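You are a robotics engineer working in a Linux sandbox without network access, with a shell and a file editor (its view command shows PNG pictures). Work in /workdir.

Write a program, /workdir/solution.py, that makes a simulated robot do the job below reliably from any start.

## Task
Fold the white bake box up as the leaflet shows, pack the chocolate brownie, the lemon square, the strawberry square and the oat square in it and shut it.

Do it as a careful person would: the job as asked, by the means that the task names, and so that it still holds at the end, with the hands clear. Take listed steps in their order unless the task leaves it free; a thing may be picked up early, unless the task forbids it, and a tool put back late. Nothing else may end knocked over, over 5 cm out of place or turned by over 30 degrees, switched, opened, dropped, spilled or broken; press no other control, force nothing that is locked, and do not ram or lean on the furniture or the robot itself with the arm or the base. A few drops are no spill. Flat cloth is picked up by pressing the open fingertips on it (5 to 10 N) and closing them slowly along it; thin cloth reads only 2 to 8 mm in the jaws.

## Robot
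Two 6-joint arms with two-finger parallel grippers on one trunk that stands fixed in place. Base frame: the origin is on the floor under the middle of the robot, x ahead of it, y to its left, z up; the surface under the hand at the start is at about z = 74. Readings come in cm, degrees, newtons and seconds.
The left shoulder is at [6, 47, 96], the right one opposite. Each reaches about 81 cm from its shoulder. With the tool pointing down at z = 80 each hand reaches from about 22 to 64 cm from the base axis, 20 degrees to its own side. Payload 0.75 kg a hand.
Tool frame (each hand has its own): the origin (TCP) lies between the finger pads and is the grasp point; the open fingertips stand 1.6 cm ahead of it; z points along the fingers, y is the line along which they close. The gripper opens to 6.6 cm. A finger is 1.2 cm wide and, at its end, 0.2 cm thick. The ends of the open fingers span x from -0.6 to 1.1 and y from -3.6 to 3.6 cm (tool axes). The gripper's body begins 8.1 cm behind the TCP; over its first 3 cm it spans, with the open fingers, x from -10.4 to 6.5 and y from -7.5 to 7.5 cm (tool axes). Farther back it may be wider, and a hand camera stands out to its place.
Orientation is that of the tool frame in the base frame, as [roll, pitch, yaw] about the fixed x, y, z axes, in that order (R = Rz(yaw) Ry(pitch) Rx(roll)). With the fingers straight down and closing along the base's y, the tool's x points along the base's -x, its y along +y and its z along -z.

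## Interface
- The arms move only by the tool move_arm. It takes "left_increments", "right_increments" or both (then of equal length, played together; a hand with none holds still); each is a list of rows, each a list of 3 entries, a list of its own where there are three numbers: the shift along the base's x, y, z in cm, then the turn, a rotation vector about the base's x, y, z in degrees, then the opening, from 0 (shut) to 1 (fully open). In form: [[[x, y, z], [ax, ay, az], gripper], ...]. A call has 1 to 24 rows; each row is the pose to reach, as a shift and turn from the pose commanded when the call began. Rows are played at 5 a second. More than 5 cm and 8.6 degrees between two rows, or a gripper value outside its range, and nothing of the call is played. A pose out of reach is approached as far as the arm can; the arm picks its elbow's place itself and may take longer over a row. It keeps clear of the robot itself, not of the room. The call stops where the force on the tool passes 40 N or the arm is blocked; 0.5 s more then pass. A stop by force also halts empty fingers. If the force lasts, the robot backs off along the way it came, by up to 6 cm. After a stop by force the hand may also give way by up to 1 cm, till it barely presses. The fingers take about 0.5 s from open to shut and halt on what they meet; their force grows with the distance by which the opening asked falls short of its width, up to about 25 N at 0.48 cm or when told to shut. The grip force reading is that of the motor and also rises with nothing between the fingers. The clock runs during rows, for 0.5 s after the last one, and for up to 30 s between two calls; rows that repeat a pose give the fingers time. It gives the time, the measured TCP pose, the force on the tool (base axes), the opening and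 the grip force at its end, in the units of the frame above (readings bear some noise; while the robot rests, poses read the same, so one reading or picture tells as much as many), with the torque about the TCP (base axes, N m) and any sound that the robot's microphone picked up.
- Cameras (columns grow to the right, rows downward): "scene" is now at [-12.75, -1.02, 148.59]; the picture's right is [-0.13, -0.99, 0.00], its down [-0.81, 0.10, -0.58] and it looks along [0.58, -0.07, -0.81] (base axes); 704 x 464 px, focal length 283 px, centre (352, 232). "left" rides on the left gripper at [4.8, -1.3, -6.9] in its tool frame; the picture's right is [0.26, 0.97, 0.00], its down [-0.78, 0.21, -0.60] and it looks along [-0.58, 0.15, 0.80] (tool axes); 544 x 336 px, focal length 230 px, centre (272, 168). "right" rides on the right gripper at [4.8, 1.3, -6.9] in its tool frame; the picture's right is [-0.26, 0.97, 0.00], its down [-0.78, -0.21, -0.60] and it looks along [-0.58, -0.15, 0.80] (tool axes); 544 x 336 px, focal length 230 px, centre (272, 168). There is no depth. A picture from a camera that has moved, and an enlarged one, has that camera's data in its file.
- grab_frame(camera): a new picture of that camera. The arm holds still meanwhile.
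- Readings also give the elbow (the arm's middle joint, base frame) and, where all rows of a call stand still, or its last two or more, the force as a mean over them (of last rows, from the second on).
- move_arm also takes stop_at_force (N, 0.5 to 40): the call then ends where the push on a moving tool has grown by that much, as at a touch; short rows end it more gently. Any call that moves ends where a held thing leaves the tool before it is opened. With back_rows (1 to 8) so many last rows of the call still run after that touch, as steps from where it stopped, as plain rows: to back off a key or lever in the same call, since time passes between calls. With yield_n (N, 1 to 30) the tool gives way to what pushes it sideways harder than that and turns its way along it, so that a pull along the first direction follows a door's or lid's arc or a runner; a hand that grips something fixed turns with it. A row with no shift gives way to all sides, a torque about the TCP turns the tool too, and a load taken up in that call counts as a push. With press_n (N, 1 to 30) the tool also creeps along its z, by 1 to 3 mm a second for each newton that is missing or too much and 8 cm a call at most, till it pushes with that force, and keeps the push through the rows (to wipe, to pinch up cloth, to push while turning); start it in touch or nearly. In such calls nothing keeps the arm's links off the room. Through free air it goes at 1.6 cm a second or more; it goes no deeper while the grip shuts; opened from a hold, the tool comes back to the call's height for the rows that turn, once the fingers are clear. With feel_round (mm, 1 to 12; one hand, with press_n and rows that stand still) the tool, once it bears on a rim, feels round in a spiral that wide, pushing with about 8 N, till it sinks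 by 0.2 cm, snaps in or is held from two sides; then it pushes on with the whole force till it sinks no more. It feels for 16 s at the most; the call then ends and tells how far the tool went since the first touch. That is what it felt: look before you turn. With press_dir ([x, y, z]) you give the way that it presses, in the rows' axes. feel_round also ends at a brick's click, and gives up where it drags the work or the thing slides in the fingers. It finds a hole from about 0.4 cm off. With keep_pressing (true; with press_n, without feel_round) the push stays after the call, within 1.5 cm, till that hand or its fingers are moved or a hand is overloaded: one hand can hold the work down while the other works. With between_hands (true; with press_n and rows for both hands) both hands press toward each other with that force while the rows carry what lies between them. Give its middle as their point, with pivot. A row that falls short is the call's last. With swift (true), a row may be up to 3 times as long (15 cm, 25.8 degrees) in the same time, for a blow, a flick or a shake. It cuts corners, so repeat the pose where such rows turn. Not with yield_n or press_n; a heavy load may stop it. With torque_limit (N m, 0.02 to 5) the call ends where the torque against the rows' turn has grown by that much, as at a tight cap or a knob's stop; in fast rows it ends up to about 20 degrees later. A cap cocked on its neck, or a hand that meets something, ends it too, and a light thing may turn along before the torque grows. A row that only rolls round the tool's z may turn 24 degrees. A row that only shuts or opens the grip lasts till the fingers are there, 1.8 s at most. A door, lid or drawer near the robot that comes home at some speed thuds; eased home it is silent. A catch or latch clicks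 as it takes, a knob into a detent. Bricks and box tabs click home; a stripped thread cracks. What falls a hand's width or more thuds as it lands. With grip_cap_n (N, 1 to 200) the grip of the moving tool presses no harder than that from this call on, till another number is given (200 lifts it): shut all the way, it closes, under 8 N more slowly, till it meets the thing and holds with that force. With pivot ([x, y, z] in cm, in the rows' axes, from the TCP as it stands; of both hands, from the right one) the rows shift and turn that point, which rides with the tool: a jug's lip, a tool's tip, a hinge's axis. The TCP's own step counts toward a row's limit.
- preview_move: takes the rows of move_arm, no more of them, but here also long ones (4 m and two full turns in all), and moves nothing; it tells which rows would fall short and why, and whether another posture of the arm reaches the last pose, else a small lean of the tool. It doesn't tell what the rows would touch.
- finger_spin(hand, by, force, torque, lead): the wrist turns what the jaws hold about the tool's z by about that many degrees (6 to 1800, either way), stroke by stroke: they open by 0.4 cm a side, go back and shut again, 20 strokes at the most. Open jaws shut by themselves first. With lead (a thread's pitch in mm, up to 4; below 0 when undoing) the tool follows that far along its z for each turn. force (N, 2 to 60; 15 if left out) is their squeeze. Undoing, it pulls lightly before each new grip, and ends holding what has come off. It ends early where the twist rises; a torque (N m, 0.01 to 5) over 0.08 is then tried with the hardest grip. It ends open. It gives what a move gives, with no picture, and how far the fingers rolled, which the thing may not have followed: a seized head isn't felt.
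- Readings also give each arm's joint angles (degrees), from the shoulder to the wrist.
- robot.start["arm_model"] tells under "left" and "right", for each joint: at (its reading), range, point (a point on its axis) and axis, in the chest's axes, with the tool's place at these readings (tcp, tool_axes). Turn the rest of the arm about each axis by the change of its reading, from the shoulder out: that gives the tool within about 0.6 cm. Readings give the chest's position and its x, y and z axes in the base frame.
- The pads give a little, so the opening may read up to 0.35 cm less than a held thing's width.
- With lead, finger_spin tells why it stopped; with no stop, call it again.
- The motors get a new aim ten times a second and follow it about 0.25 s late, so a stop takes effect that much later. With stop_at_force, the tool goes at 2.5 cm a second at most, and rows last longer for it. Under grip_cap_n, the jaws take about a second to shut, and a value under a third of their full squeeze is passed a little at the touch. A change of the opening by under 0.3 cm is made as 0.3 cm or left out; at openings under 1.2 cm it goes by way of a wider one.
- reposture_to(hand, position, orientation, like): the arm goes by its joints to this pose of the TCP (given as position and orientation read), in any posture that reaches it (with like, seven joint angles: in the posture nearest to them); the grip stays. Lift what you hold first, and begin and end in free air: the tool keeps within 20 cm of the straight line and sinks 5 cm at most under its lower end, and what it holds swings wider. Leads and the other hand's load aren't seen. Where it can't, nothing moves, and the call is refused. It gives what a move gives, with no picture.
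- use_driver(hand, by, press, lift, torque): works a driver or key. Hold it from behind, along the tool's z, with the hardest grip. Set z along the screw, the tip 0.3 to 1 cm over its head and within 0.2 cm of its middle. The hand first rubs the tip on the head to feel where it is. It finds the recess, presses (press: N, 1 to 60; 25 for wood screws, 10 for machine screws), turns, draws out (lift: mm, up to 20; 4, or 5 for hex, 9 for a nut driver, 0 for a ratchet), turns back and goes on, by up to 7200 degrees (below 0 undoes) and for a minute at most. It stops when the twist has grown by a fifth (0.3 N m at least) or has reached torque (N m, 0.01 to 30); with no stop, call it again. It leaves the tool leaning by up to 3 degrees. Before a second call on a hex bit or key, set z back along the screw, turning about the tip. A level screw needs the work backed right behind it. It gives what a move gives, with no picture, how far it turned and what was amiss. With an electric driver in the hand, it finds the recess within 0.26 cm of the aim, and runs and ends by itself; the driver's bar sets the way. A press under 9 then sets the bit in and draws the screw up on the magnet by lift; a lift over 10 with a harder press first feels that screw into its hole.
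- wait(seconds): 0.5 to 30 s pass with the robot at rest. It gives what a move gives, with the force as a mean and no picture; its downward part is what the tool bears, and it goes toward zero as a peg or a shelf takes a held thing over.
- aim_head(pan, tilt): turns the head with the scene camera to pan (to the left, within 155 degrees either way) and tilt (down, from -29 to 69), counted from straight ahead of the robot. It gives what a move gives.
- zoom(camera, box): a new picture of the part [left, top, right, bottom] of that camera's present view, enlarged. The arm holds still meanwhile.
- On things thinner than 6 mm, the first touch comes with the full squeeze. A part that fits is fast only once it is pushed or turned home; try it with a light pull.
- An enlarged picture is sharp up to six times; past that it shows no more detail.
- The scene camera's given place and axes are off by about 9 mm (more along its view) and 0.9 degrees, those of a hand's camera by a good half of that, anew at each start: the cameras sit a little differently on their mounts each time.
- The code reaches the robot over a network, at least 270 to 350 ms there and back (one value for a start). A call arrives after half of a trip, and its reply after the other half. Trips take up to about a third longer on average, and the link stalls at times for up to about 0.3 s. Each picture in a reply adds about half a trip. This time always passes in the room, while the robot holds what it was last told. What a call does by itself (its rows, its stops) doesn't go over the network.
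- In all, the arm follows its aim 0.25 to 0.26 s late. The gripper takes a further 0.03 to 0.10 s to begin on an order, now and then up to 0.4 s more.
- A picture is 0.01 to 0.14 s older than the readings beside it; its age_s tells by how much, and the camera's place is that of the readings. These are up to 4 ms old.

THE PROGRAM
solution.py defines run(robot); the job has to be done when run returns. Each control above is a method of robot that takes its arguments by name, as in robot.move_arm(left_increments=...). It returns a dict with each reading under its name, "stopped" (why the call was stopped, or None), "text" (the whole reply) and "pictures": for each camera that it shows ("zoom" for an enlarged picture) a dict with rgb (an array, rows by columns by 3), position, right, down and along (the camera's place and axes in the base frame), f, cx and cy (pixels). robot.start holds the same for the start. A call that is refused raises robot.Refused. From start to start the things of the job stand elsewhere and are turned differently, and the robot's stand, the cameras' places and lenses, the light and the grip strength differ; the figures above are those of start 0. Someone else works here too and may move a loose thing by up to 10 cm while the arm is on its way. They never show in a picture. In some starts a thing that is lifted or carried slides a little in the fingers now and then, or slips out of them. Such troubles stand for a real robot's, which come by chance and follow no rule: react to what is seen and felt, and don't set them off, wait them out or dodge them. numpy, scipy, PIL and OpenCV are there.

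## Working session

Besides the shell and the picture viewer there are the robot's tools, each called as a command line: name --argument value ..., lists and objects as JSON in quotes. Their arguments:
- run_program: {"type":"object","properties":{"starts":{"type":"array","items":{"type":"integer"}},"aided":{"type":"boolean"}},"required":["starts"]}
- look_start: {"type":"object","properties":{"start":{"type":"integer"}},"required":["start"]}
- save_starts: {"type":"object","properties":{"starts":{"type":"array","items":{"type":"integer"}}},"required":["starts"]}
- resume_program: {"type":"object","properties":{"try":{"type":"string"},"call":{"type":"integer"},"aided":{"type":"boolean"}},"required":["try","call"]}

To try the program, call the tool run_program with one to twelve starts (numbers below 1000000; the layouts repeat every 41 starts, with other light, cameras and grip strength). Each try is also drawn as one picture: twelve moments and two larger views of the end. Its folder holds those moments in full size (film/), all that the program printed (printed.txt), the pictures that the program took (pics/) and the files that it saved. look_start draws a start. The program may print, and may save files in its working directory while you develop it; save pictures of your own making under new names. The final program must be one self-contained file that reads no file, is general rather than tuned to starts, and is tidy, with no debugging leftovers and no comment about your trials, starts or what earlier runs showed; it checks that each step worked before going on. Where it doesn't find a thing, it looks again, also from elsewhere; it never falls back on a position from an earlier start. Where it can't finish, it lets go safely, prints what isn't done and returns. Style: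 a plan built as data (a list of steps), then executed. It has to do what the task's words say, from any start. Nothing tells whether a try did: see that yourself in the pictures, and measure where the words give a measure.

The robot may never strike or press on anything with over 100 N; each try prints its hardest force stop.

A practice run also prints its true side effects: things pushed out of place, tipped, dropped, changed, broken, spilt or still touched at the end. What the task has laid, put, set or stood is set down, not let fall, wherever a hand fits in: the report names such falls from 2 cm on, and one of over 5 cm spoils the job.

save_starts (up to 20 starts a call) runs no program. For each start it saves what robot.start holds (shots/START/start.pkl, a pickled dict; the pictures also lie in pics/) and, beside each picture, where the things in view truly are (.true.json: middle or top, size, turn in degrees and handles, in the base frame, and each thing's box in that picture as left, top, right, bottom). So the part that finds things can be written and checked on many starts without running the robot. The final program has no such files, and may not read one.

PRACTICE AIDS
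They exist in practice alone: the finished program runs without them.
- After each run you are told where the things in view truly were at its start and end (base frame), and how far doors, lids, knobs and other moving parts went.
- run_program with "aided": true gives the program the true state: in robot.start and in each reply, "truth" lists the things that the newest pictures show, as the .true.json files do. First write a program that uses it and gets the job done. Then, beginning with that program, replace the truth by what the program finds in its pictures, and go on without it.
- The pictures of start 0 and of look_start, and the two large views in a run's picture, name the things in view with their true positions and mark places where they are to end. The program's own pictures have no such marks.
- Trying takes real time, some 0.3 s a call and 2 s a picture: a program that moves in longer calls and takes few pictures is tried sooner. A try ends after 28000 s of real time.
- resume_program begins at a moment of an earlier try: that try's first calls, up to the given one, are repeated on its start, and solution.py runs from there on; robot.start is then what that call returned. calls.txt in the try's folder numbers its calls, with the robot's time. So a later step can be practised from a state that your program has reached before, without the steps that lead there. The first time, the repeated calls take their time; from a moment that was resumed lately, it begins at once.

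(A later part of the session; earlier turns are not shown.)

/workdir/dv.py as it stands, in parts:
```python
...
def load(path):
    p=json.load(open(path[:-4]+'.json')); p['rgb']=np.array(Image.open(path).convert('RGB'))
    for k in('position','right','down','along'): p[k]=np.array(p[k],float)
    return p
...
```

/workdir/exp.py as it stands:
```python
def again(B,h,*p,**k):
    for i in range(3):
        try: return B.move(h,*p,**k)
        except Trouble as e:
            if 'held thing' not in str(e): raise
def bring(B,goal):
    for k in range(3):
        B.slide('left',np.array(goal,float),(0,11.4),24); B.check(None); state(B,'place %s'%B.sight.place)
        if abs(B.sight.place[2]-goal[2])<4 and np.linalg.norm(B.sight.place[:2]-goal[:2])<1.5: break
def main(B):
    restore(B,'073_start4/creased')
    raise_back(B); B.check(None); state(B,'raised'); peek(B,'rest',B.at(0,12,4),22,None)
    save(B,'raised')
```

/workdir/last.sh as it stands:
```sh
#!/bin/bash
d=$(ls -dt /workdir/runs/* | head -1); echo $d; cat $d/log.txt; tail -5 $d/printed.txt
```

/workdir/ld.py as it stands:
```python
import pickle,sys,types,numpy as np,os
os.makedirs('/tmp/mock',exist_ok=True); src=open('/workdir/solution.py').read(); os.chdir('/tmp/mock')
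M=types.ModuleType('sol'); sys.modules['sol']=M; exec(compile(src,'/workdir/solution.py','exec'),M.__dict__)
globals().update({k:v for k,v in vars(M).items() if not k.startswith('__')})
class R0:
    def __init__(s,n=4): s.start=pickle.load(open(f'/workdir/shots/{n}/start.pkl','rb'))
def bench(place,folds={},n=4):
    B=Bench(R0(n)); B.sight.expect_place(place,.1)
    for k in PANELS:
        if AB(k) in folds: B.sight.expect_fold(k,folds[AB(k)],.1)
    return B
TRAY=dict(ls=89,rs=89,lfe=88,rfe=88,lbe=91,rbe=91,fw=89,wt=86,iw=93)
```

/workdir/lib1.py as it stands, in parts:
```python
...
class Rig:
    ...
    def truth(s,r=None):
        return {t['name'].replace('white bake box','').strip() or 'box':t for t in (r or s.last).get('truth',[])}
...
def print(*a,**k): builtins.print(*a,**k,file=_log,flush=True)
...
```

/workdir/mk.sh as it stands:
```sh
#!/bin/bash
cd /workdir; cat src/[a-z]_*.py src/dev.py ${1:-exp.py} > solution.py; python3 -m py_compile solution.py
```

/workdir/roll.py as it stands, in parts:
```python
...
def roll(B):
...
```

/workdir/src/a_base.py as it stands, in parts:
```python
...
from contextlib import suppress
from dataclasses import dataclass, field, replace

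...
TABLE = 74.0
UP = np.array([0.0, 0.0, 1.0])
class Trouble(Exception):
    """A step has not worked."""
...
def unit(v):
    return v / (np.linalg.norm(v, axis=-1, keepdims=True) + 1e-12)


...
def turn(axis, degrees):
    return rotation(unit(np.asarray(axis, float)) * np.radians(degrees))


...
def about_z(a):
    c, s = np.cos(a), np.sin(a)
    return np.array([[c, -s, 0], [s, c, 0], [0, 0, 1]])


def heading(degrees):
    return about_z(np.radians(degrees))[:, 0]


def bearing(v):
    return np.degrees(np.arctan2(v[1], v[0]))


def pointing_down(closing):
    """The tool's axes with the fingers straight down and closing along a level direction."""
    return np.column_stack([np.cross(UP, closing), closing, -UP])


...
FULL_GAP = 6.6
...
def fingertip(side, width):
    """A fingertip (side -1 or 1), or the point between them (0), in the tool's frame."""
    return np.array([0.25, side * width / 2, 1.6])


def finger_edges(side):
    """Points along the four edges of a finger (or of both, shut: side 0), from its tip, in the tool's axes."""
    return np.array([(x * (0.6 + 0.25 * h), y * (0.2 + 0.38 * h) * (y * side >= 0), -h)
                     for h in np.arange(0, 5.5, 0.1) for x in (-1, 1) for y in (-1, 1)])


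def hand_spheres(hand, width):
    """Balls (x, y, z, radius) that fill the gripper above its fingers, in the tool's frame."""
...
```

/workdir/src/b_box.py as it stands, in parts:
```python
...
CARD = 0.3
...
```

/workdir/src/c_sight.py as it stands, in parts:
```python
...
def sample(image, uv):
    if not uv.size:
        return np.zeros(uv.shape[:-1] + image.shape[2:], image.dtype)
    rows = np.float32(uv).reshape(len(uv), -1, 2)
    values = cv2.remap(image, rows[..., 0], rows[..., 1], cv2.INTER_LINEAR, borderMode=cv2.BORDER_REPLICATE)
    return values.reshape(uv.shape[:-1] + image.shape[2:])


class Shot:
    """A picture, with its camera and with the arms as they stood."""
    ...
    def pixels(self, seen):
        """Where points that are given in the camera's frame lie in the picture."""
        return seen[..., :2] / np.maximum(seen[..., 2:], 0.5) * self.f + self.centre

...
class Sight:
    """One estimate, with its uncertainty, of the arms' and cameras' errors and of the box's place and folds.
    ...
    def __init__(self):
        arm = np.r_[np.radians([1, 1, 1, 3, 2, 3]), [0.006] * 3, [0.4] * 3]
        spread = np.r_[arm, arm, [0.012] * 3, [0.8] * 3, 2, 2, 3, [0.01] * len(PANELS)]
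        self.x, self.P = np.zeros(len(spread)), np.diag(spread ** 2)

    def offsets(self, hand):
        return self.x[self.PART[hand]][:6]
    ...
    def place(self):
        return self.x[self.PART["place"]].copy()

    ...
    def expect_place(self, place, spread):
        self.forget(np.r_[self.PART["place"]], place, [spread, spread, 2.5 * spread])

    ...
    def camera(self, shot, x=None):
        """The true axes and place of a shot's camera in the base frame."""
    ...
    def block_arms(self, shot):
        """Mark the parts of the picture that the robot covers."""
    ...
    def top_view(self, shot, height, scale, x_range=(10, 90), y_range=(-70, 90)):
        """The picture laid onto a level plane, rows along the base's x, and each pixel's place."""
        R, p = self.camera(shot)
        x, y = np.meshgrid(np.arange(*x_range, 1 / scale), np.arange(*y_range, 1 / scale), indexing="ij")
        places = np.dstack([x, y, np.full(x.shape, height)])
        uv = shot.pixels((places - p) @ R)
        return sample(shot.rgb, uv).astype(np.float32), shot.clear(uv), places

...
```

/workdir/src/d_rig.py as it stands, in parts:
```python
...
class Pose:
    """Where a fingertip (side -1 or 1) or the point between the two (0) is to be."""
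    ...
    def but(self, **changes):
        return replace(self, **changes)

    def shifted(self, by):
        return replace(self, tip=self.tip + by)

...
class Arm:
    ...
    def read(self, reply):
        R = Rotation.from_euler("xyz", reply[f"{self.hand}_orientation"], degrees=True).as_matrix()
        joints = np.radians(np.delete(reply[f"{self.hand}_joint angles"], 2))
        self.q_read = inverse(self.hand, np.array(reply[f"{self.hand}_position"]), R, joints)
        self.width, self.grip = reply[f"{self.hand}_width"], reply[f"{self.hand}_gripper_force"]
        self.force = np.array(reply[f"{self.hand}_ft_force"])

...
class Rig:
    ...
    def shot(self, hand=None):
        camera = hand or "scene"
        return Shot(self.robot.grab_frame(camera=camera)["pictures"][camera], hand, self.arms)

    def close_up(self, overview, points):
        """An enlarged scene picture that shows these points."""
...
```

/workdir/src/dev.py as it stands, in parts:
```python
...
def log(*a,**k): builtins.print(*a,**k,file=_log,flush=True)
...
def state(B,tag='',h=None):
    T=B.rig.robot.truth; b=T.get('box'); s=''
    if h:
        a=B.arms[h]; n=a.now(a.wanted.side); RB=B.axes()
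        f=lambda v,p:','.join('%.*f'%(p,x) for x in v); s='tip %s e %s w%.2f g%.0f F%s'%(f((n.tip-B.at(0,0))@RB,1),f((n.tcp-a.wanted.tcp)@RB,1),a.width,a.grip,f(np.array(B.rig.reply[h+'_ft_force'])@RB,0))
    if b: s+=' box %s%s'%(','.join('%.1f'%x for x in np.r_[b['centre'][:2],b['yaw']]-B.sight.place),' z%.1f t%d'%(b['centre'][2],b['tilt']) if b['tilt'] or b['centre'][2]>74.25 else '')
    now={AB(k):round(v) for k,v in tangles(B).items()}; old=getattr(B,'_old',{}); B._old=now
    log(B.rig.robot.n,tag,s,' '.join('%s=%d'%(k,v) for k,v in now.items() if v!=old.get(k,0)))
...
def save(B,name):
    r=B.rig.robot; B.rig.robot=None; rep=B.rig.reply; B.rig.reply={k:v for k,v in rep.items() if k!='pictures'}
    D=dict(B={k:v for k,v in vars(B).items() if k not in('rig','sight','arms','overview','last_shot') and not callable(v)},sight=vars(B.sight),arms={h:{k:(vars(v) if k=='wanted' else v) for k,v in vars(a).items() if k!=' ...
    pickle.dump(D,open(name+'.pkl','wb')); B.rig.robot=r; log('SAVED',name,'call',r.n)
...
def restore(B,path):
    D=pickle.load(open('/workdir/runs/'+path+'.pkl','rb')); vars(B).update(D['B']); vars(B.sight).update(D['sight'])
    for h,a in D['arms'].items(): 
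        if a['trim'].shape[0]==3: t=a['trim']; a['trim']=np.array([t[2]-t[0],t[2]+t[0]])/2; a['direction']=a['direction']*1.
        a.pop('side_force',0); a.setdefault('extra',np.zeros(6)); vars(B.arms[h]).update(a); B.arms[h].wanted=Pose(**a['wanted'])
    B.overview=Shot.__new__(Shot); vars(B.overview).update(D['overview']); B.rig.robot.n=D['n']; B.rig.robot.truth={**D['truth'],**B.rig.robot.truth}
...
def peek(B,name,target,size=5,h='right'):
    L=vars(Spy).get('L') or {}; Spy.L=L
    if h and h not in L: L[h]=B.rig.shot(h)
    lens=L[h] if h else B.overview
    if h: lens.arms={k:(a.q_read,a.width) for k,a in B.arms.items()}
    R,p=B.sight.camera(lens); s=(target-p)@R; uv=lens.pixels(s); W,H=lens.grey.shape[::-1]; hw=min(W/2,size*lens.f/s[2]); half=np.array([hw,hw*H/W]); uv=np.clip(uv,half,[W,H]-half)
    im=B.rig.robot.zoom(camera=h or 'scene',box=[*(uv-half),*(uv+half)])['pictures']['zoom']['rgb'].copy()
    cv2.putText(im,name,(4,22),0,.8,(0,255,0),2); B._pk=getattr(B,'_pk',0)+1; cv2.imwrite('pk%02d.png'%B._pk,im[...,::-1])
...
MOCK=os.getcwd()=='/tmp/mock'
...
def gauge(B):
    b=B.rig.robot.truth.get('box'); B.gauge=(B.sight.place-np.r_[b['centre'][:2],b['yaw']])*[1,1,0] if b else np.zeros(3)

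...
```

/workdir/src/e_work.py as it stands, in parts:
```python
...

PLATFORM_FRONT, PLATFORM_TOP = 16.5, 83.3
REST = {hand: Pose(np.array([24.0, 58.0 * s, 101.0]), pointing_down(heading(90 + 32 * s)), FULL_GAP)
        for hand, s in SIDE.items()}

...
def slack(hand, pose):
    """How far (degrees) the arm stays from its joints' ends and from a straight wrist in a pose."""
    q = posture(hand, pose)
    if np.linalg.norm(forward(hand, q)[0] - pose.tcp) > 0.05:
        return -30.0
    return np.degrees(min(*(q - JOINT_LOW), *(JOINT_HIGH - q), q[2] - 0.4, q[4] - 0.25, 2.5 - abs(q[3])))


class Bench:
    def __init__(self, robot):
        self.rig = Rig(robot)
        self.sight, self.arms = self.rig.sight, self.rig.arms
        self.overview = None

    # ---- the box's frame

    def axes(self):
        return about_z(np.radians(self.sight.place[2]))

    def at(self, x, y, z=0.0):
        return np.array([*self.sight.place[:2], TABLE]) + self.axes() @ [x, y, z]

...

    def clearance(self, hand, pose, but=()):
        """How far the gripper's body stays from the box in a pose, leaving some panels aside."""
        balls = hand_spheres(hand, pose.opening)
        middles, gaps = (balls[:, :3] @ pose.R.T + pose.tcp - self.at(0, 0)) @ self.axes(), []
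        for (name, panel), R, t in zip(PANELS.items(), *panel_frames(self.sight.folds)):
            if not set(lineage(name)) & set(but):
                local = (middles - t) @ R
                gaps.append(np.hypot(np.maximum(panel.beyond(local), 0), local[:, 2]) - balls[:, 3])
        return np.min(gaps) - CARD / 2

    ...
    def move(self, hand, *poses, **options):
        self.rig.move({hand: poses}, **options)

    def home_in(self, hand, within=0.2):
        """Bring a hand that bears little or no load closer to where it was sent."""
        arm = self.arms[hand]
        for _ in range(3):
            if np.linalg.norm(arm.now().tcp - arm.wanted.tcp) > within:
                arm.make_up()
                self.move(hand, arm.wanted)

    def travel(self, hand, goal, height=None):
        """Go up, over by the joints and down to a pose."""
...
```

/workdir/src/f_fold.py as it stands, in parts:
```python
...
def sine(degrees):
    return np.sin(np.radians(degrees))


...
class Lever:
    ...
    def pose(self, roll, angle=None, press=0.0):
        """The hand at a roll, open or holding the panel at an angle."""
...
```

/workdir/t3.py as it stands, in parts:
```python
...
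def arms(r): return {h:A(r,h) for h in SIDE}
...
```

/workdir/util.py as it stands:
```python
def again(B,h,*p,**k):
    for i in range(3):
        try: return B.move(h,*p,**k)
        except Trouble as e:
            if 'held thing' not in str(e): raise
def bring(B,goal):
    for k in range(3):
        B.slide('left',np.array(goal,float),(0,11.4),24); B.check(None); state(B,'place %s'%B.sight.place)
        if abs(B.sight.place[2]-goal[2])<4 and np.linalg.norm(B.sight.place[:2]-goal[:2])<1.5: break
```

```bash
cd /workdir; ls runs/073_start4/keep | grep -i cake; cat > t11.py <<'E'
from ld import *
import glob
ims=[]
for f in sorted(glob.glob('/workdir/runs/073_start4/keep/*cake*'))[:2]:
    D=pickle.load(open(f,'rb')); ims.append(cv2.resize(D['shot']['rgb'],(544,336)))
row=[]
for n in (0,3,9,14):
    r=R0(n); B=Bench(r); s=Shot(r.start['pictures']['scene'],None,B.arms)
    T=[t for t in __import__('json').load(open(glob.glob(f'/workdir/shots/{n}/pics/*scene.true.json')[0])) if 'slate' in t['name']][0]['centre']
    rgb,clear,pl=B.sight.top_view(s,77.2,6,(T[0]-22.6,T[0]+22.7),(T[1]-22.6,T[1]+22.7)); row.append(np.uint8(rgb)[:272,:272][::-1,::-1])
cv2.imwrite('/tmp/m.png',np.vstack([np.hstack(ims),np.hstack(row)])[...,::-1])
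E
python3 t11.py
```

```text
660_cake_right.pkl
662_cake_right.pkl
664_cake_right.pkl
666_cake_right.pklTraceback (most recent call last):
  File "/workdir/t11.py", line 9, in <module>
    T=[t for t in __import__('json').load(open(glob.glob(f'/workdir/shots/{n}/pics/*scene.true.json')[0])) if 'slate' in t['name']][0]['centre']
                                                                                                                         ~^^^^^^^^
TypeError: string indices must be integers, not 'str'
```

View /tmp/m.png

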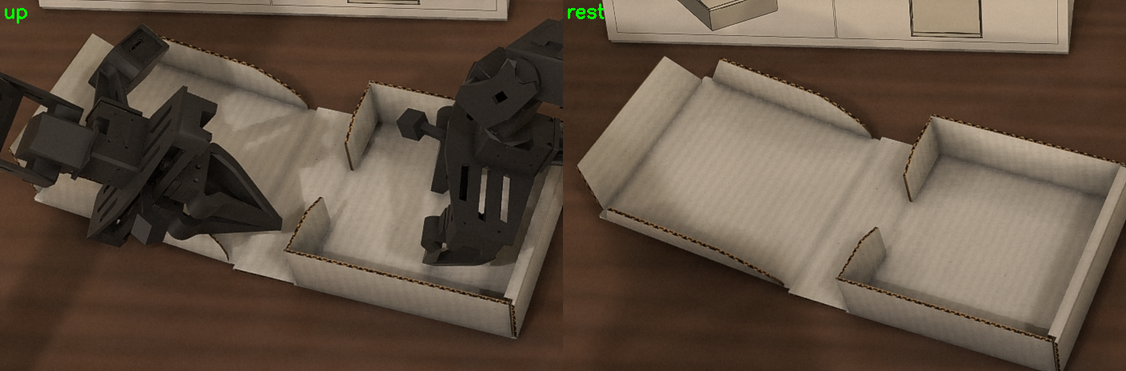

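```bash
cd /workdir; cat >> ld.py <<'E'
import json,glob
def things(n):
    T=json.load(open(glob.glob(f'/workdir/shots/{n}/pics/*scene.true.json')[0])); T=T if isinstance(T,list) else T['things']
    return {t['name']:t for t in T}
def kept(f):
    D=pickle.load(open(f,'rb')); d=D['shot']; s=Shot.__new__(Shot); vars(s).update(d)
    g=cv2.GaussianBlur(s.rgb.astype(np.float32).mean(2),(0,0),.8); s.grey=g/np.float32(np.percentile(g,95)); s.blocked=np.zeros(g.shape,np.uint8)
    S=Sight(); S.x,S.P=D['x'].copy(),D['P'].copy(); return s,S,D['truth']
E
cat > t11.py <<'E'
from ld import *
ims=[]
for f in sorted(glob.glob('/workdir/runs/073_start4/keep/*cake*'))[:2]:
    D=pickle.load(open(f,'rb')); ims.append(cv2.resize(D['shot']['rgb'],(544,336)))
row=[]
for n in (0,3,9,14):
    r=R0(n); B=Bench(r); s=Shot(r.start['pictures']['scene'],None,B.arms)
    T=things(n)['slate board']['centre']
    rgb,clear,pl=B.sight.top_view(s,77.2,6,(T[0]-22.6,T[0]+22.9),(T[1]-22.6,T[1]+22.9)); row.append(np.uint8(rgb)[:272,:272][::-1,::-1])
cv2.imwrite('/tmp/m.png',np.vstack([np.hstack(ims),np.hstack(row)])[...,::-1])
E
python3 t11.py
```

```text
(no output)
```

View /tmp/m.png

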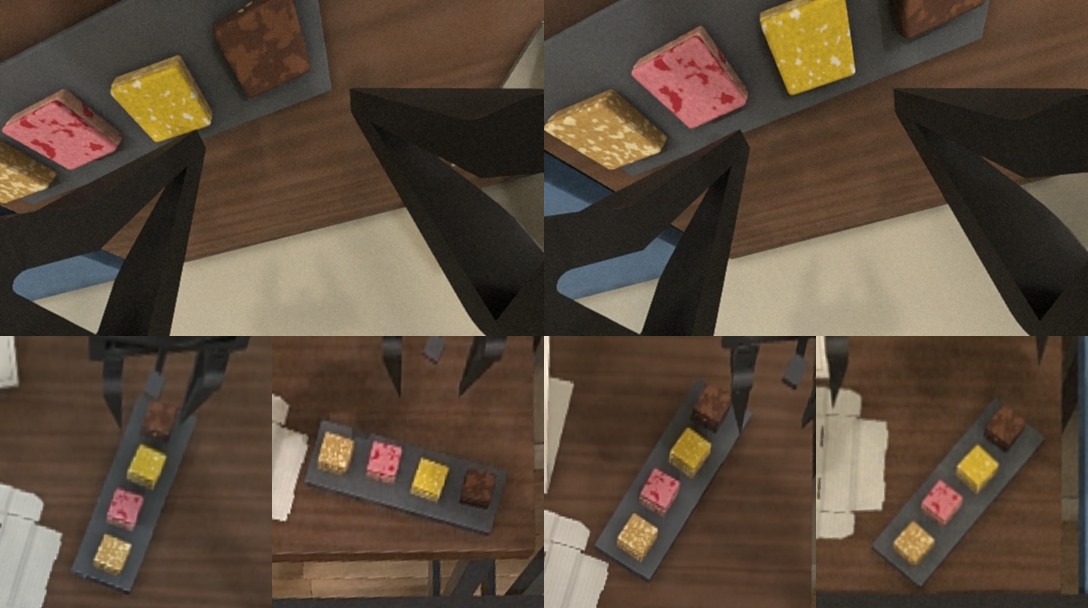

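```bash
cd /workdir; cat > t12.py <<'E'
from ld import *
C={}
for n in range(20):
    r=R0(n); B=Bench(r); s=Shot(r.start['pictures']['scene'],None,B.arms); T=things(n); B.sight.block_arms(s)
    def col(c,z,r=1):
        rgb,cl,_=B.sight.top_view(s,z,4,(c[0]-r,c[0]+r),(c[1]-r,c[1]+r)); return rgb.reshape(-1,3).mean(0) if cl.all() else None
    rgb,cl,_=B.sight.top_view(s,74.3,2,(25,52),(-20,50)); px=rgb[cl]; w=np.percentile(px,90,axis=0)
    for k,t in T.items():
        if 'square' in k or 'brownie' in k:
            c=col(t['centre'],77.2)
            if c is not None: C.setdefault(k,[]).append(c/w)
    t=T.get('slate board')
    if t:
        for k,o,z in(('slate',4.3,75.2),('table',9,74)):
            c=col(np.array(t['centre'])+heading(t['yaw'])*o*np.sign(heading(t['yaw'])[0]),z,.4)
            if c is not None: C.setdefault(k,[]).append(c/w)
    C.setdefault('w',[]).append(w)
for k,v in C.items(): v=np.array(v); L=np.log(v); print(k,len(v),np.median(v,0),'lum',L.mean(1).mean().round(2),L.mean(1).std().round(2),'r-g',(L[:,0]-L[:,1]).mean().round(2),(L[:,0]-L[:,1]).std().round(2),'g-b',(L[:,1]-L[:,2]).mean().round(2),(L[:,1]-L[:,2]).std().round(2))
E
python3 t12.py
```

```text
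lemon square 20 [0.9  0.78 0.31] lum -0.51 0.14 r-g 0.13 0.02 g-b 0.89 0.16
strawberry square 19 [0.85 0.49 0.53] lum -0.5 0.16 r-g 0.52 0.07 g-b -0.1 0.03
oat square 18 [0.89 0.75 0.52] lum -0.38 0.14 r-g 0.16 0.02 g-b 0.37 0.06
slate 18 [0.37 0.34 0.29] lum -1.05 0.19 r-g 0.12 0.11 g-b 0.16 0.3
table 17 [0.39 0.3  0.25] lum -1.1 0.29 r-g 0.25 0.08 g-b 0.22 0.07
w 20 [190.5 181.5 161. ] lum 5.16 0.1 r-g 0.05 0.05 g-b 0.09 0.04
chocolate brownie 18 [0.4  0.31 0.24] lum -1.21 0.15 r-g 0.33 0.08 g-b 0.2 0.07
```

```bash
cd /workdir; cat > src/c_taste.py <<'E'


# --------------------------------------------------------------------------
# Seeing the cakes
# --------------------------------------------------------------------------

# Lightness, red over green and green over blue, as logarithms and against the white card.
TINTS = {"chocolate brownie": (-1.2, 0.35, 0.22), "lemon square": (-0.5, 0.13, 0.9),
         "strawberry square": (-0.5, 0.52, -0.1), "oat square": (-0.38, 0.16, 0.38)}
CAKE_WIDTH, CAKE_HEIGHT, SLATE_HEIGHT = 5.0, 2.0, 1.2
CAKE_CORNERS = np.array([(x, y, z) for x in (-1, 1) for y in (-1, 1) for z in (-1, 1)]) \
    * [CAKE_WIDTH / 2, CAKE_WIDTH / 2, CAKE_HEIGHT / 2]


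@dataclass
class Cake:
    middle: np.ndarray
    yaw: float = 0.0
    fit: float = 0.0    # how plainly its outline showed, from 0 to about 1


def tint(rgb, white):
    r, g, b = np.moveaxis(np.log((np.float32(rgb) + 2) / np.float32(white)), -1, 0)
    return np.dstack([(r + g + b) / 3, r - g, g - b])


def fit_cake(sight, shot, white, middle, reach):
    """The block near a place whose outline best follows the steps of colour in a shot."""
    (R, p), tints = sight.camera(shot), tint(cv2.GaussianBlur(shot.rgb, (0, 0), 0.8), white)
    looks = np.dstack([np.clip(2.5 * (tints[..., 1] + tints[..., 2]), 0.25, 1.1), 0.3 * tints[..., 0]])
    best, yaws = Cake(middle), np.arange(0, 90, 7.5)
    for step, span, spin in ((0.3, reach, 2.5), (0.12, 0.36, 1.0), (0.04, 0.12, 0.0)):
        soft = cv2.GaussianBlur(looks, (0, 0), max(0.6, 0.6 * step * shot.f / np.linalg.norm(middle - p)))
        grid = np.arange(-span, span + 0.01, step)
        middles, best = best.middle + np.array([(x, y, 0) for x in grid for y in grid]), Cake(best.middle)
        for yaw in yaws:
            corners = CAKE_CORNERS @ about_z(np.radians(yaw)).T
            seen = shot.pixels((corners + middles.mean(0) - p) @ R)
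            ring = corners[cv2.convexHull(np.float32(seen), returnPoints=False)[:, 0]]
            outline = np.vstack([np.linspace(a, b, int(2 * np.linalg.norm(b - a)) + 2)[1:-1]
                                 for a, b in zip(ring, np.roll(ring, 1, 0))])
            inner, outer = (shot.pixels((middles[:, None] + outline * (1 + s * (0.04 + step / 4)) - p) @ R)
                            for s in (-1, 1))
            steps, clear = sample(soft, inner) - sample(soft, outer), shot.clear(outer)
            fits = ((steps[..., 0] + abs(steps[..., 1])) * clear).sum(1) / np.maximum(clear.sum(1), 0.6 * len(outline))
            if fits.max() > best.fit:
                best = Cake(middles[np.argmax(fits)], yaw, fits.max())
        yaws = best.yaw + spin * np.arange(-3, 4)
    return best


def spot_cakes(sight, shot, white):
    """For each cake, the places in a wide shot where a patch of its colour stands out, likeliest first."""
    rgb, clear, places = sight.top_view(shot, TABLE + 2.7, 2, (20, 80), (-60, 50))
    tints, spots = tint(rgb, white) * np.float32([0.35, 1, 1]), {}
    patch = cv2.GaussianBlur(tints, (0, 0), 1.8)
    around = [np.roll(cv2.GaussianBlur(tints, (0, 0), 1.0), np.int32(np.round(8.6 * heading(a)[:2])), (0, 1))
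              for a in range(0, 360, 30)]
    contrast = np.minimum(np.percentile(np.linalg.norm(around - patch, axis=-1), 25, axis=0), 0.3)
    for name, own in TINTS.items():
        score = np.where(clear, 1.5 * contrast - np.linalg.norm(patch - np.multiply(own, [0.35, 1, 1]), axis=-1), -9)
        peaks = (score == cv2.dilate(score, np.ones((11, 11)))) & (score > -0.1)
        spots[name] = places[peaks][np.argsort(-score[peaks])[:4]]
    return spots
E
echo "def main(B): pass" > exp.py; ./mk.sh; cat > t13.py <<'E'
from ld import *
import time
for f in sorted(glob.glob('/workdir/runs/073_start4/keep/*cake*')):
    s,S,T=kept(f); S.block_arms(s); o=[]
    for k in TINTS:
        t=things(4)[k]; t0=time.time(); c=fit_cake(S,s,(190,180,160),np.array(t['centre'])+[.7,-.5,0],1.8)
        o.append('%s %.0f f%.2f'%((c.middle-t['centre'])[:2],(c.yaw-t['yaw']+45)%90-45,c.fit))
    print(' | '.join(o),'%.2fs'%(time.time()-t0))
for n in range(20):
    r=R0(n); B=Bench(r); s=Shot(r.start['pictures']['scene'],None,B.arms); T=things(n); B.sight.block_arms(s)
    rgb,cl,_=B.sight.top_view(s,74.3,2,(25,52),(-20,50)); w=np.percentile(rgb[cl],90,axis=0)
    sp=spot_cakes(B.sight,s,w); o=[]
    for k,v in sp.items():
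        cs=[fit_cake(B.sight,s,w,np.r_[p[:2],76.2],1.2) for p in v]
        o.append(' '.join('%.0f/%.2f'%(np.linalg.norm(c.middle-T[k]['centre']),c.fit) for c in cs))
    print(n,' | '.join(o))
E
python3 t13.py
```

```text
[-0.7  -0.12] -0 f0.66 | [-0.58 -0.04] 0 f0.92 | [-0.58 -0.1 ] 2 f0.60 | [-0.58 -0.12] -0 f0.33 0.03s
[-0.72 -0.08] 2 f0.53 | [-0.62 -0.08] 0 f0.96 | [-0.66 -0.04] 2 f0.66 | [-0.54 -0.08] 0 f0.67 0.06s
[-0.02 -0.02] 2 f0.01 | [-0.7  -0.12] 2 f0.79 | [-0.72 -0.08] 0 f0.84 | [-0.58 -0.02] -0 f0.75 0.04s
[ 0.7 -0.5] -8 f0.00 | [-0.32 -2.78] 1 f0.05 | [-0.76 -0.12] 3 f0.55 | [-0.64 -0.02] 1 f0.91 0.03s
0 2/0.16 68/0.11 72/0.17 70/0.10 | 2/0.30 18/0.35 | 2/0.26 15/0.16 63/0.04 48/0.12 | 2/0.35 12/0.09 15/0.21 62/0.03
1 1/0.25 58/0.13 39/0.15 79/0.08 | 1/0.40 16/0.41 | 1/0.30 17/0.25 25/0.09 62/0.08 | 1/0.39 17/0.19 18/0.18 54/0.05
2 3/0.18 73/0.16 26/0.20 31/0.13 | 2/0.36 18/0.39 | 2/0.31 15/0.18 75/0.16 39/0.06 | 2/0.39 16/0.21 15/0.12 78/0.12
3 1/0.27 72/0.04 29/0.04 7/0.15 | 1/0.31 17/0.31 | 1/0.22 16/0.27 61/0.05 9/0.06 | 1/0.31 16/0.16 48/0.05 36/0.13
4 2/0.25 40/0.07 46/0.12 18/0.10 | 2/0.21 | 2/0.24 15/0.25 56/0.10 25/0.04 | 15/0.13 2/0.08 65/0.09 15/0.14
5 1/0.20 65/0.09 14/0.07 9/0.13 | 1/0.34 16/0.26 | 1/0.25 65/0.07 16/0.20 28/0.03 | 1/0.26 16/0.19 17/0.15 67/0.07
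6 3/0.38 6/0.20 16/0.14 14/0.14 | 4/0.28 18/0.30 | 4/0.30 4/0.30 15/0.38 16/0.17 | 4/0.30 15/0.18 15/0.18 16/0.14
7 2/0.26 70/0.33 21/0.12 16/0.12 | 2/0.40 18/0.34 | 2/0.36 15/0.26 84/0.17 17/0.06 | 2/0.34 16/0.14 15/0.13 91/0.09
8 0/0.16 78/0.11 85/0.11 61/0.15 | 0/0.39 16/0.36 | 0/0.26 70/0.11 65/0.04 16/0.15 | 0/0.36 16/0.10 15/0.10 62/0.11
9 1/0.25 76/0.14 50/0.18 35/0.07 | 1/0.29 16/0.40 | 1/0.31 1/0.30 64/0.11 17/0.25 | 1/0.40 15/0.08 17/0.11 58/0.09
10 1/0.22 60/0.14 72/0.17 51/0.14 | 1/0.35 16/0.45 | 1/0.32 47/0.12 40/0.14 17/0.22 | 1/0.45 17/0.23 16/0.14 16/0.19
11 2/0.30 12/0.12 20/0.11 40/0.14 | 2/0.24 18/0.16 | 2/0.20 15/0.30 12/0.01 21/0.02 | 2/0.16 15/0.09 14/0.16 15/0.08
12 0/0.21 75/0.11 75/0.11 59/0.19 | 0/0.31 | 1/0.06 69/0.03 69/0.08 67/0.12 | 1/0.17 17/0.18 65/0.07 67/0.03
13 1/0.28 11/0.11 24/0.13 16/0.12 | 1/0.39 17/0.27 | 1/0.30 15/0.28 12/0.11 26/0.05 | 1/0.27 15/0.22 16/0.16 19/0.11
14 2/0.25 68/0.17 52/0.15 71/0.14 | 2/0.38 17/0.40 | 2/0.29 17/0.25 57/0.07 59/0.05 | 2/0.39 15/0.11 14/0.08 17/0.12
15 1/0.19 22/0.12 23/0.12 19/0.08 | 1/0.27 16/0.35 | 0/0.26 17/0.19 8/0.12 8/0.09 | 0/0.35 13/0.07 18/0.24 30/0.02
16 2/0.26 33/0.09 16/0.16 10/0.09 | 2/0.39 15/0.43 | 2/0.31 18/0.26 23/0.05 27/0.03 | 2/0.44 18/0.22 18/0.11 38/0.04
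17 1/0.24 68/0.21 17/0.13 25/0.10 | 1/0.24 17/0.29 | 2/0.28 16/0.24 82/0.06 83/0.10 | 1/0.29 16/0.13 16/0.13 14/0.11
18 3/0.27 53/0.21 58/0.10 28/0.06 | 3/0.35 14/0.39 | 3/0.31 19/0.27 74/0.10 66/0.15 | 3/0.39 19/0.15 19/0.12 51/0.10
19 1/0.29 64/0.07 34/0.10 19/0.07 | 2/0.31 15/0.25 30/0.07 | 2/0.27 18/0.29 79/0.04 78/0.02 | 2/0.25 18/0.15 18/0.10 18/0.13
```

```bash
cd /workdir; python3 - <<'E'
import re
p='src/e_work.py'; s=open(p).read()
s=s.replace('''class Bench:
    def __init__''','''def room(hand, pose):
    """How far the gripper's body stays from the table, the robot's platform and the leaflet's stand."""
    balls = hand_spheres(hand, pose.opening)
    x, y, z = (balls[:, :3] @ pose.R.T + pose.tcp).T
    platform = np.maximum(x - PLATFORM_FRONT, z - PLATFORM_TOP) - 2
    leaflet = np.maximum(LEAFLET_SIDE - y, 0.85 * (LEAFLET_FOOT - x) + 0.5 * (z - TABLE))
    return (np.min([z - TABLE, platform, leaflet], 0) - balls[:, 3]).min()


class Bench:
    def __init__''')
s=s.replace('PLATFORM_FRONT, PLATFORM_TOP = 16.5, 83.3\n','PLATFORM_FRONT, PLATFORM_TOP = 16.5, 83.3\nLEAFLET_FOOT, LEAFLET_SIDE = 52.0, 2.0\n')
s=s.replace('''    def clearance(self, hand, pose, but=()):
        """How far the gripper's body stays from the box in a pose, leaving some panels aside."""
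        balls = hand_spheres(hand, pose.opening)
''','''    def clearance(self, hand, pose, but=(), fingers=False):
        """How far the gripper's body, or the whole gripper, stays from the box, leaving some panels aside."""
        balls = hand_spheres(hand, pose.opening)
        for s in (-1, 1) if fingers else ():
            balls = np.vstack([balls, np.insert(finger_edges(s)[20:] + fingertip(s, pose.opening), 3, 0, axis=1)])
''')
open(p,'w').write(s)
E
cat > src/h_pack.py <<'E'


# --------------------------------------------------------------------------
# Packing
# --------------------------------------------------------------------------

SLOTS = [(3.1, 3.3), (-3.1, 3.3), (3.1, -2.9), (-3.1, -2.9)]
LEANS = [s * lean for lean in (1, 12, 20, 26, 31, 36, 41) for s in (-1, 1)]
CAKE_GRIP, LOOSE = 3.5, CAKE_WIDTH + 0.6


def cake_grip(middle, closing, lean, gap=FULL_GAP):
    """The fingers on two sides of a cake, leaning about the line along which they close."""
    R = turn(heading(closing), lean) @ pointing_down(heading(closing))
    return Pose(middle + 0.8 * R[:, 2] * [1, 1, 0] + UP * (0.45 + 0.6 * sine(abs(lean)) - CAKE_HEIGHT / 2), R, gap)


def ease(hand, pose):
    """How well an arm comes down to a pose: below zero it does not, at one it does so with ease."""
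    return min(slack(hand, pose) / 8, slack(hand, pose.shifted(UP * 7)) / 8, 0.5 + room(hand, pose) / 5, 1)


def picks(cakes):
    """For each cake, hand and lean: how well it can be gripped, and along which bearing."""
    return {(name, hand, lean): max((ease(hand, cake_grip(cake.middle, cake.yaw + k, lean)), cake.yaw + k)
                                    for k in range(0, 360, 90))
            for name, cake in cakes.items() for hand in SIDE for lean in LEANS}


def slot_grip(bench, slot, closing, lean, gap=LOOSE):
    return cake_grip(bench.at(*slot, CARD + CAKE_HEIGHT / 2 + 0.2), bench.sight.place[2] + closing, lean, gap)


def slot_room(bench, slots):
    """For each slot, hand, lean and bearing in the box: how well the hand fits in."""
    return {(slot, hand, lean, k): 2 * bench.clearance(hand, slot_grip(bench, slot, k, lean), fingers=True)
            for slot in slots for hand in SIDE for lean in LEANS for k in range(0, 360, 90)}


def packing_plan(bench, taking, fitting):
    """The best way to give each cake a slot: its merit, and (cake, slot, hand, lean, both bearings) for each."""
    setting = {}
    for (slot, hand, lean, k), fit in fitting.items():
        if fit > 0:
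            option = (min(fit, ease(hand, slot_grip(bench, slot, k, lean))), k)
            setting[slot, hand, lean] = max(option, setting.get((slot, hand, lean), option))
    ways = {}
    for (name, hand, lean), (taken, bearing_there) in taking.items():
        for slot in SLOTS:
            laid, bearing_here = setting.get((slot, hand, lean), (-9, 0))
            way = (min(taken, laid) - abs(lean) / 200, name, slot, hand, lean, bearing_there, bearing_here)
            ways[name, slot] = max(way, ways.get((name, slot), way))
    names, slots = sorted({key[0] for key in taking}), sorted({key[0] for key in fitting})
    plans = [[ways[pair] for pair in zip(names, order)] for order in permutations(slots, len(names))]
    best = max(plans, key=lambda plan: min(plan)[0] + 0.02 * sum(way[0] for way in plan))
    return min(best)[0], sorted((way[1:] for way in best), key=lambda way: SLOTS.index(way[1]))
E
sed -i 's/^from dataclasses import dataclass, field, replace/from dataclasses import dataclass, field, replace\nfrom itertools import permutations/' src/a_base.py; ./mk.sh; cat > t14.py <<'E'
from ld import *
import time
for label,F in (('flat',dict(llw=96,rlw=96,lf=58)),('standing',dict(llw=96,rlw=96,lf=58,bw=42,lid=45))):
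  B=bench([35,10,0],{**TRAY,**F}); fit=slot_room(B,SLOTS); print(label)
  for n in (0,1,2,3,4,5,8,12,14,16,18):
    T=things(n); cakes={k:Cake(np.array(T[k]['centre']),T[k]['yaw']) for k in TINTS}; tk=picks(cakes)
    a=cakes['oat square'].middle-cakes['chocolate brownie'].middle; mid=np.mean([c.middle for c in cakes.values()],0); a=unit(a)
    slate=np.array([mid+a*u+np.cross(UP,a)*v for u in np.linspace(-16.5,16.5,34) for v in(-5.5,5.5)])
    res=[];t0=time.time()
    for x in ((37,39) if n==3 else (32,35,38)):
        near=slate[abs(slate[:,0]-x)<9.3]; y=max([4]+list(near[:,1]+8.8+1.2))
        for yaw in (0,-12):
            B.sight.expect_place([x,y,yaw],.1); m,pl=packing_plan(B,tk,fit); res.append((m,x,y,yaw,''.join('%s%d'%(w[2][0],abs(w[3])) for w in pl)))
    print(n,' '.join('%.2f(%d,%.0f,%d)'%r[:4] for r in res),max(res)[4],'%.1fs'%(time.time()-t0))
E
python3 t14.py
```

```text
flat
0 0.52(32,6,0) 0.52(32,6,-12) 0.52(35,6,0) 0.52(35,6,-12) 0.52(38,6,0) 0.31(38,6,-12) r12l26r1r1 0.5s
1 0.21(32,14,0) 0.21(32,14,-12) -0.09(35,14,0) 0.21(35,14,-12) -0.59(38,14,0) -0.09(38,14,-12) l36l12r20r20 0.5s
2 0.78(32,4,0) 0.21(32,4,-12) 0.43(35,4,0) 0.21(35,4,-12) 0.21(38,4,0) 0.21(38,4,-12) r36r1r1r1 0.5s
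3 -3.75(37,17,0) -0.59(37,17,-12) -3.75(39,17,0) -3.75(39,17,-12) l12l36r26r26 0.3s
4 0.78(32,4,0) 0.52(32,4,-12) 0.43(35,4,0) 0.52(35,4,-12) 0.21(38,4,0) 0.21(38,4,-12) r36r1r1r1 0.4s
5 0.78(32,4,0) 0.52(32,4,-12) 0.43(35,4,0) 0.52(35,4,-12) 0.21(38,4,0) 0.21(38,4,-12) r36r1r1r1 0.4s
8 0.78(32,4,0) 0.52(32,4,-12) 0.48(35,4,0) 0.52(35,4,-12) 0.48(38,4,0) 0.48(38,4,-12) r36r1r1r1 0.7s
12 0.66(32,4,0) 0.09(32,4,-12) 0.43(35,4,0) -0.09(35,4,-12) -0.00(38,4,0) -0.09(38,4,-12) r36r1r1r1 0.5s
14 0.52(32,15,0) 0.52(32,15,-12) 0.21(35,15,0) 0.21(35,15,-12) 0.21(38,15,0) 0.21(38,15,-12) l12l41l1r12 0.5s
16 0.21(32,7,0) 0.21(32,7,-12) 0.21(35,8,0) 0.21(35,8,-12) 0.21(38,10,0) 0.21(38,10,-12) l26l26r1r20 0.5s
18 0.21(32,9,0) 0.21(32,9,-12) 0.21(35,9,0) 0.21(35,9,-12) -0.00(38,9,0) -0.09(38,9,-12) l20r20r12r1 0.5s
standing
0 0.52(32,6,0) 0.52(32,6,-12) 0.52(35,6,0) 0.52(35,6,-12) 0.52(38,6,0) 0.31(38,6,-12) r12l26r1r1 0.4s
1 0.21(32,14,0) 0.21(32,14,-12) -0.09(35,14,0) 0.21(35,14,-12) -0.59(38,14,0) -0.09(38,14,-12) l36l12r20r20 0.4s
2 0.78(32,4,0) 0.21(32,4,-12) 0.43(35,4,0) 0.21(35,4,-12) 0.21(38,4,0) 0.21(38,4,-12) r36r1r1r1 0.4s
3 -3.75(37,17,0) -0.59(37,17,-12) -3.75(39,17,0) -3.75(39,17,-12) l12l36r26r26 0.2s
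4 0.78(32,4,0) 0.52(32,4,-12) 0.43(35,4,0) 0.52(35,4,-12) 0.21(38,4,0) 0.21(38,4,-12) r36r1r1r1 0.4s
5 0.78(32,4,0) 0.52(32,4,-12) 0.43(35,4,0) 0.52(35,4,-12) 0.21(38,4,0) 0.21(38,4,-12) r36r1r1r1 0.4s
8 0.78(32,4,0) 0.52(32,4,-12) 0.48(35,4,0) 0.52(35,4,-12) 0.48(38,4,0) 0.48(38,4,-12) r36r1r1r1 0.4s
12 0.66(32,4,0) 0.09(32,4,-12) 0.43(35,4,0) -0.09(35,4,-12) -0.00(38,4,0) -0.09(38,4,-12) r36r1r1r1 0.3s
14 0.52(32,15,0) 0.52(32,15,-12) 0.21(35,15,0) 0.21(35,15,-12) 0.21(38,15,0) 0.21(38,15,-12) l12l41l1r12 0.3s
16 0.21(32,7,0) 0.21(32,7,-12) 0.21(35,8,0) 0.21(35,8,-12) 0.21(38,10,0) 0.21(38,10,-12) l26l26r1r20 0.3s
18 0.21(32,9,0) 0.21(32,9,-12) 0.21(35,9,0) 0.21(35,9,-12) -0.00(38,9,0) -0.09(38,9,-12) l20r20r12r1 0.4s
```

```bash
cd /workdir; cat >> src/h_pack.py <<'E'


def find_cakes(bench, names):
    """Look over the table for these cakes, outside the box."""
    wide, white, cakes = bench.rig.shot(), bench.sight.white[None], {}
    bench.sight.block_arms(wide)
    spots = spot_cakes(bench.sight, wide, white)
    for name in sorted(names, key=lambda name: -abs(TINTS[name][2] - 0.3)):
        for spot in spots[name]:
            if in_tray(bench, spot) or any(np.linalg.norm(spot - cake.middle) < 4 for cake in cakes.values()):
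                continue
            shot = bench.rig.close_up(wide, spot + 3 * CAKE_CORNERS)
            bench.sight.block_arms(shot)
            cake = fit_cake(bench.sight, shot, white, np.array([*spot[:2], TABLE + SLATE_HEIGHT + CAKE_HEIGHT / 2]), 1.5)
            log(name, cake.middle, cake.yaw, cake.fit)
            if cake.fit > 0.3:
                cakes[name] = cake
                break
    return cakes


def in_tray(bench, point):
    return (abs((point - bench.at(0, 0)) @ bench.axes())[:2] < 8).all()


def take_cake(bench, cake, hand, lean, closing):
    arm = bench.arms[hand]
    bench.travel(hand, cake_grip(cake.middle, closing, lean).shifted(UP * 7))
    shot = bench.rig.shot(hand)
    bench.sight.block_arms(shot)
    seen = fit_cake(bench.sight, shot, bench.sight.white[hand], cake.middle, 1.8)
    log(' seen', seen.middle - cake.middle, seen.yaw - cake.yaw, seen.fit)
    if seen.fit < 0.3:
        raise Trouble("the cake is not where it was")
    pose = cake_grip(seen.middle, closing + (seen.yaw - closing + 45) % 90 - 45, lean)
    bench.move(hand, pose.shifted(UP * 2.4), hold=2)
    bench.home_in(hand)
    bench.move(hand, pose, step=1.2, hold=2)
    bench.home_in(hand, 0.25)
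    state(bench, ' at', hand)
    pose = pose.but(gap=0.0, width=CAKE_WIDTH)
    bench.move(hand, pose, hold=5, grip_cap_n=CAKE_GRIP)
    state(bench, ' grip', hand)
    bench.move(hand, pose.shifted(UP * 1), pose.shifted(UP * 3), step=1)
    if abs(arm.width - CAKE_WIDTH) > 0.7:
        raise Trouble("the cake is not in the fingers")


def set_cake(bench, hand, pose):
    held = pose.but(gap=0.0, width=CAKE_WIDTH)
    bench.travel(hand, held.shifted(UP * 6), 7)
    bench.home_in(hand, 0.3)
    bench.move(hand, held.shifted(UP * 2.3), step=1.5, hold=2)
    bench.home_in(hand)
    bench.move(hand, held, step=0.8, hold=2)
    bench.home_in(hand)
    state(bench, ' down', hand)
    bench.move(hand, pose, hold=3)
    bench.move(hand, pose.shifted(UP * 2), pose.shifted(UP * 8), step=2)
E
python3 - <<'E'
p='/workdir/src/c_sight.py'; s=open(p).read()
s=s.replace("self.x, self.P = np.zeros(len(spread)), np.diag(spread ** 2)\n","self.x, self.P = np.zeros(len(spread)), np.diag(spread ** 2)\n        self.white = {camera: np.array([190, 181, 161]) for camera in (None, *SIDE)}\n")
open(p,'w').write(s)
E
cat > main.py <<'E'
def main(B):
    restore(B,'073_start4/creased')
    bring(B,(33,5,0)); B.travel('left',REST['left']); B.check(None)
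    cakes=find_cakes(B,list(TINTS))
    if MOCK: cakes={k:Cake(np.array([55,-15.-8*i,76.2]),5) for i,k in enumerate(TINTS)}
    m,plan=packing_plan(B,picks(cakes),slot_room(B,SLOTS)); log(m,plan)
    for name,slot,h,lean,a,b in plan:
        if not MOCK: take_cake(B,cakes[name],h,lean,a)
        set_cake(B,h,slot_grip(B,slot,b,lean)); B.check(h); state(B,name)
        t=B.rig.robot.truth.get(name)
        if t: log((np.array(t['centre'])+[*B.gauge[:2],0]-B.at(0,0))@B.axes(),t['yaw'],t['tilt'])
    for h in SIDE: B.travel(h,REST[h])
    B.check(None); peek(B,'packed',B.at(0,8,2),20,None); save(B,'packed')
E
cat util.py main.py > exp.py; ./mk.sh; python3 mock.py 4 2>&1 | tail -1
```

```text
mock ok; limit rows 0 [] []
```

resume_program --try "073_start4" --call 631 --aided true

```text
start 4: the program ran to its end; ended at 1488 s after 39 calls; force stops 0; side effects: bake lemon is still touched; picture: runs/076_start4/film.png
truly, at the start (base frame, cm): white bake box middle [34.0, 7.1, 74.1], turned -34.0 degrees; chocolate brownie middle [54.0, -15.1, 76.2], turned -172.0 degrees; white bake box inside top [34.1, 7.2, 74.3], turned -34.0 degrees; lemon square middle [55.6, -23.2, 76.2], turned -179.0 degrees; strawberry square middle [55.6, -31.4, 76.2], turned -173.0 degrees; oat square middle [57.1, -39.5, 76.2], turned -177.0 degrees; slate board middle [55.6, -27.3, 74.6], turned -175.0 degrees; white bake box front wall middle [27.7, -2.1, 74.1], turned to -0.0 degrees (shut 90.0, open 0.0); white bake box wall top middle [26.1, -4.4, 74.1], turned to -0.0 degrees (shut 90.0, open 0.0); white bake box left side middle [25.3, 13.1, 74.1], turned to 0.0 degrees (shut 90.0, open 0.0); white bake box right front ear middle [36.4, -8.2, 74.1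], turned to -0.0 degrees (shut 90.0, open 0.0); white bake box inner wall middle [24.6, -6.7, 74.1], turned to 0.0 degrees (shut 90.0, open 0.0); white bake box right side middle [42.8, 1.1, 74.1], turned to 0.0 degrees (shut 90.0, open 0.0); white bake box back wall middle [40.3, 16.2, 74.1], turned to -0.0 degrees (shut 90.0, open 0.0); white bake box left back ear middle [31.6, 22.2, 74.1], turned to 0.0 degrees (shut 90.0, open 0.0); white bake box right back ear middle [49.0, 10.2, 74.1], turned to 0.0 degrees (shut 90.0, open 0.0)
truly, at the end (base frame, cm): white bake box middle [34.1, 5.9, 74.1], turned 2.0 degrees; chocolate brownie middle [54.0, -15.1, 76.2], turned -172.0 degrees; white bake box inside top [34.1, 6.1, 74.3], turned 2.0 degrees; lemon square middle [55.4, -23.3, 78.8], turned -178.0 degrees; strawberry square middle [37.2, 8.6, 75.3], turned -89.0 degrees; oat square middle [57.1, -39.5, 76.2], turned -177.0 degrees; slate board middle [55.6, -27.3, 74.6], turned -175.0 degrees; white bake box front wall middle [34.4, -2.7, 76.6], turned to 89.4 degrees (shut 90.0, open 0.0); white bake box wall top middle [34.4, -2.4, 79.1], turned to 86.2 degrees (shut 90.0, open 0.0); white bake box inner wall middle [34.4, -2.0, 76.7], turned to 92.9 degrees (shut 90.0, open 0.0); white bake box right side middle [42.3, 6.2, 76.6], turned to 89.0 degrees (shut 90.0, open 0.0); white bake box lid flap middle [33.3, 36.9, 75.8], turned to 57.7 degrees (shut 90.0, open 0.0); white bake box left lid wing middle [26.0, 27.8, 76.0], turned to 96.1 degrees (shut 90.0, open 0.0); white bake box right back ear middle [39.4, 14.4, 76.6], turned to 90.8 degrees (shut 90.0, open 0.0); white bake box left side middle [26.0, 5.7, 76.6], turned to 89.0 degrees (shut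 90.0, open 0.0); white bake box lid middle [33.5, 27.7, 74.1], turned to -0.0 degrees (shut 90.0, open 0.0)
truly, parts that move: white bake box front wall turns from 90 (shut) to 0 (open) degrees: -0 at the start, -0 to 89.4 on the way, 89.4 at the end; white bake box wall top turns from 90 (shut) to 0 (open) degrees: -0 at the start, -0 to 86.3 on the way, 86.2 at the end; white bake box left side turns from 90 (shut) to 0 (open) degrees: 0 at the start, 0 to 89 on the way, 89 at the end; white bake box right front ear turns from 90 (shut) to 0 (open) degrees: -0 at the start, -0 to 89.6 on the way, 89.6 at the end; white bake box inner wall turns from 90 (shut) to 0 (open) degrees: 0 at the start, 0 to 92.9 on the way, 92.9 at the end; white bake box right side turns from 90 (shut) to 0 (open) degrees: 0 at the start, 0 to 89 on the way, 89 at the end; white bake box back wall turns from 90 (shut) to 0 (open) degrees: -0 at the start, -0 to -0 on the way, 0 at the end; white bake box left back ear turns from 90 (shut) to 0 (open) degrees: 0 at the start, 0 to 92.2 on the way, 92.2 at the end
```

```bash
cd /workdir; ./last.sh | cut -c1-220 | head -40
```

```text
/workdir/runs/076_start4
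635 slid tip -2.7,2.5,0.3 e -0.2,0.1,0.0 w6.56 g0 F-1,2,16 box -1.8,-8.6,-2.2 
  look failed (np.int64(169), 360)
637 place [33.31  5.45  1.  ]  box 0.5,0.2,0.0 
lemon square [ 54.76 -23.18  76.2 ] 1.0 0.9030200640360514
strawberry square [ 54.68 -31.38  76.2 ] 7.5 0.7038629780644956
oat square [ 56.22 -39.4   76.2 ] 3.0 0.801386833190918
chocolate brownie [ 53.08 -15.18  76.2 ] 7.5 0.654525964156441
0.23481432080003464 [('strawberry square', (3.1, 3.3), 'right', 20, np.float64(277.5), 0), ('lemon square', (-3.1, 3.3), 'right', 12, np.float64(271.0), 0), ('oat square', (3.1, -2.9), 'right', 1, np.float64(183.0), 0), 
 seen [ 0.26 -0.04  0.  ] 0.0 0.8742246125873766
650  at tip 21.3,-37.1,1.9 e 0.1,-0.0,0.1 w6.52 g0 F1,-1,1 box 0.5,0.3,-0.0 
651  grip tip 21.2,-37.2,1.8 e 0.0,-0.1,-0.1 w4.40 g3 F-1,1,4 box 0.5,0.3,-0.0 
659  down tip 3.2,3.6,1.2 e 0.1,-0.0,0.1 w4.40 g3 F5,8,0 box 0.2,0.8,-1.0 
  look failed (np.int64(56), 165)
662 strawberry square  box 0.5,0.2,0.0 rfe=90
[3.19 2.59 1.3 ] -89.0 0
 seen [ 0.26 -0.04  0.  ] 0.5 0.933042335510254
668  at tip 20.6,-29.7,2.0 e 0.1,0.0,0.2 w6.60 g0 F1,1,1 box 0.5,0.2,0.0 
669  grip tip 20.6,-29.9,1.8 e 0.1,-0.2,0.0 w4.08 g8 F2,2,6 box 0.5,0.2,0.0 
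Traceback (most recent call last): | File "solution.py", line 1428, in run | File "solution.py", line 1480, in main | File "solution.py", line 1352, in take_cake | <run_path>.Trouble: the cake is not in the fingers | 
670 crash  box 0.5,0.2,0.0 
```

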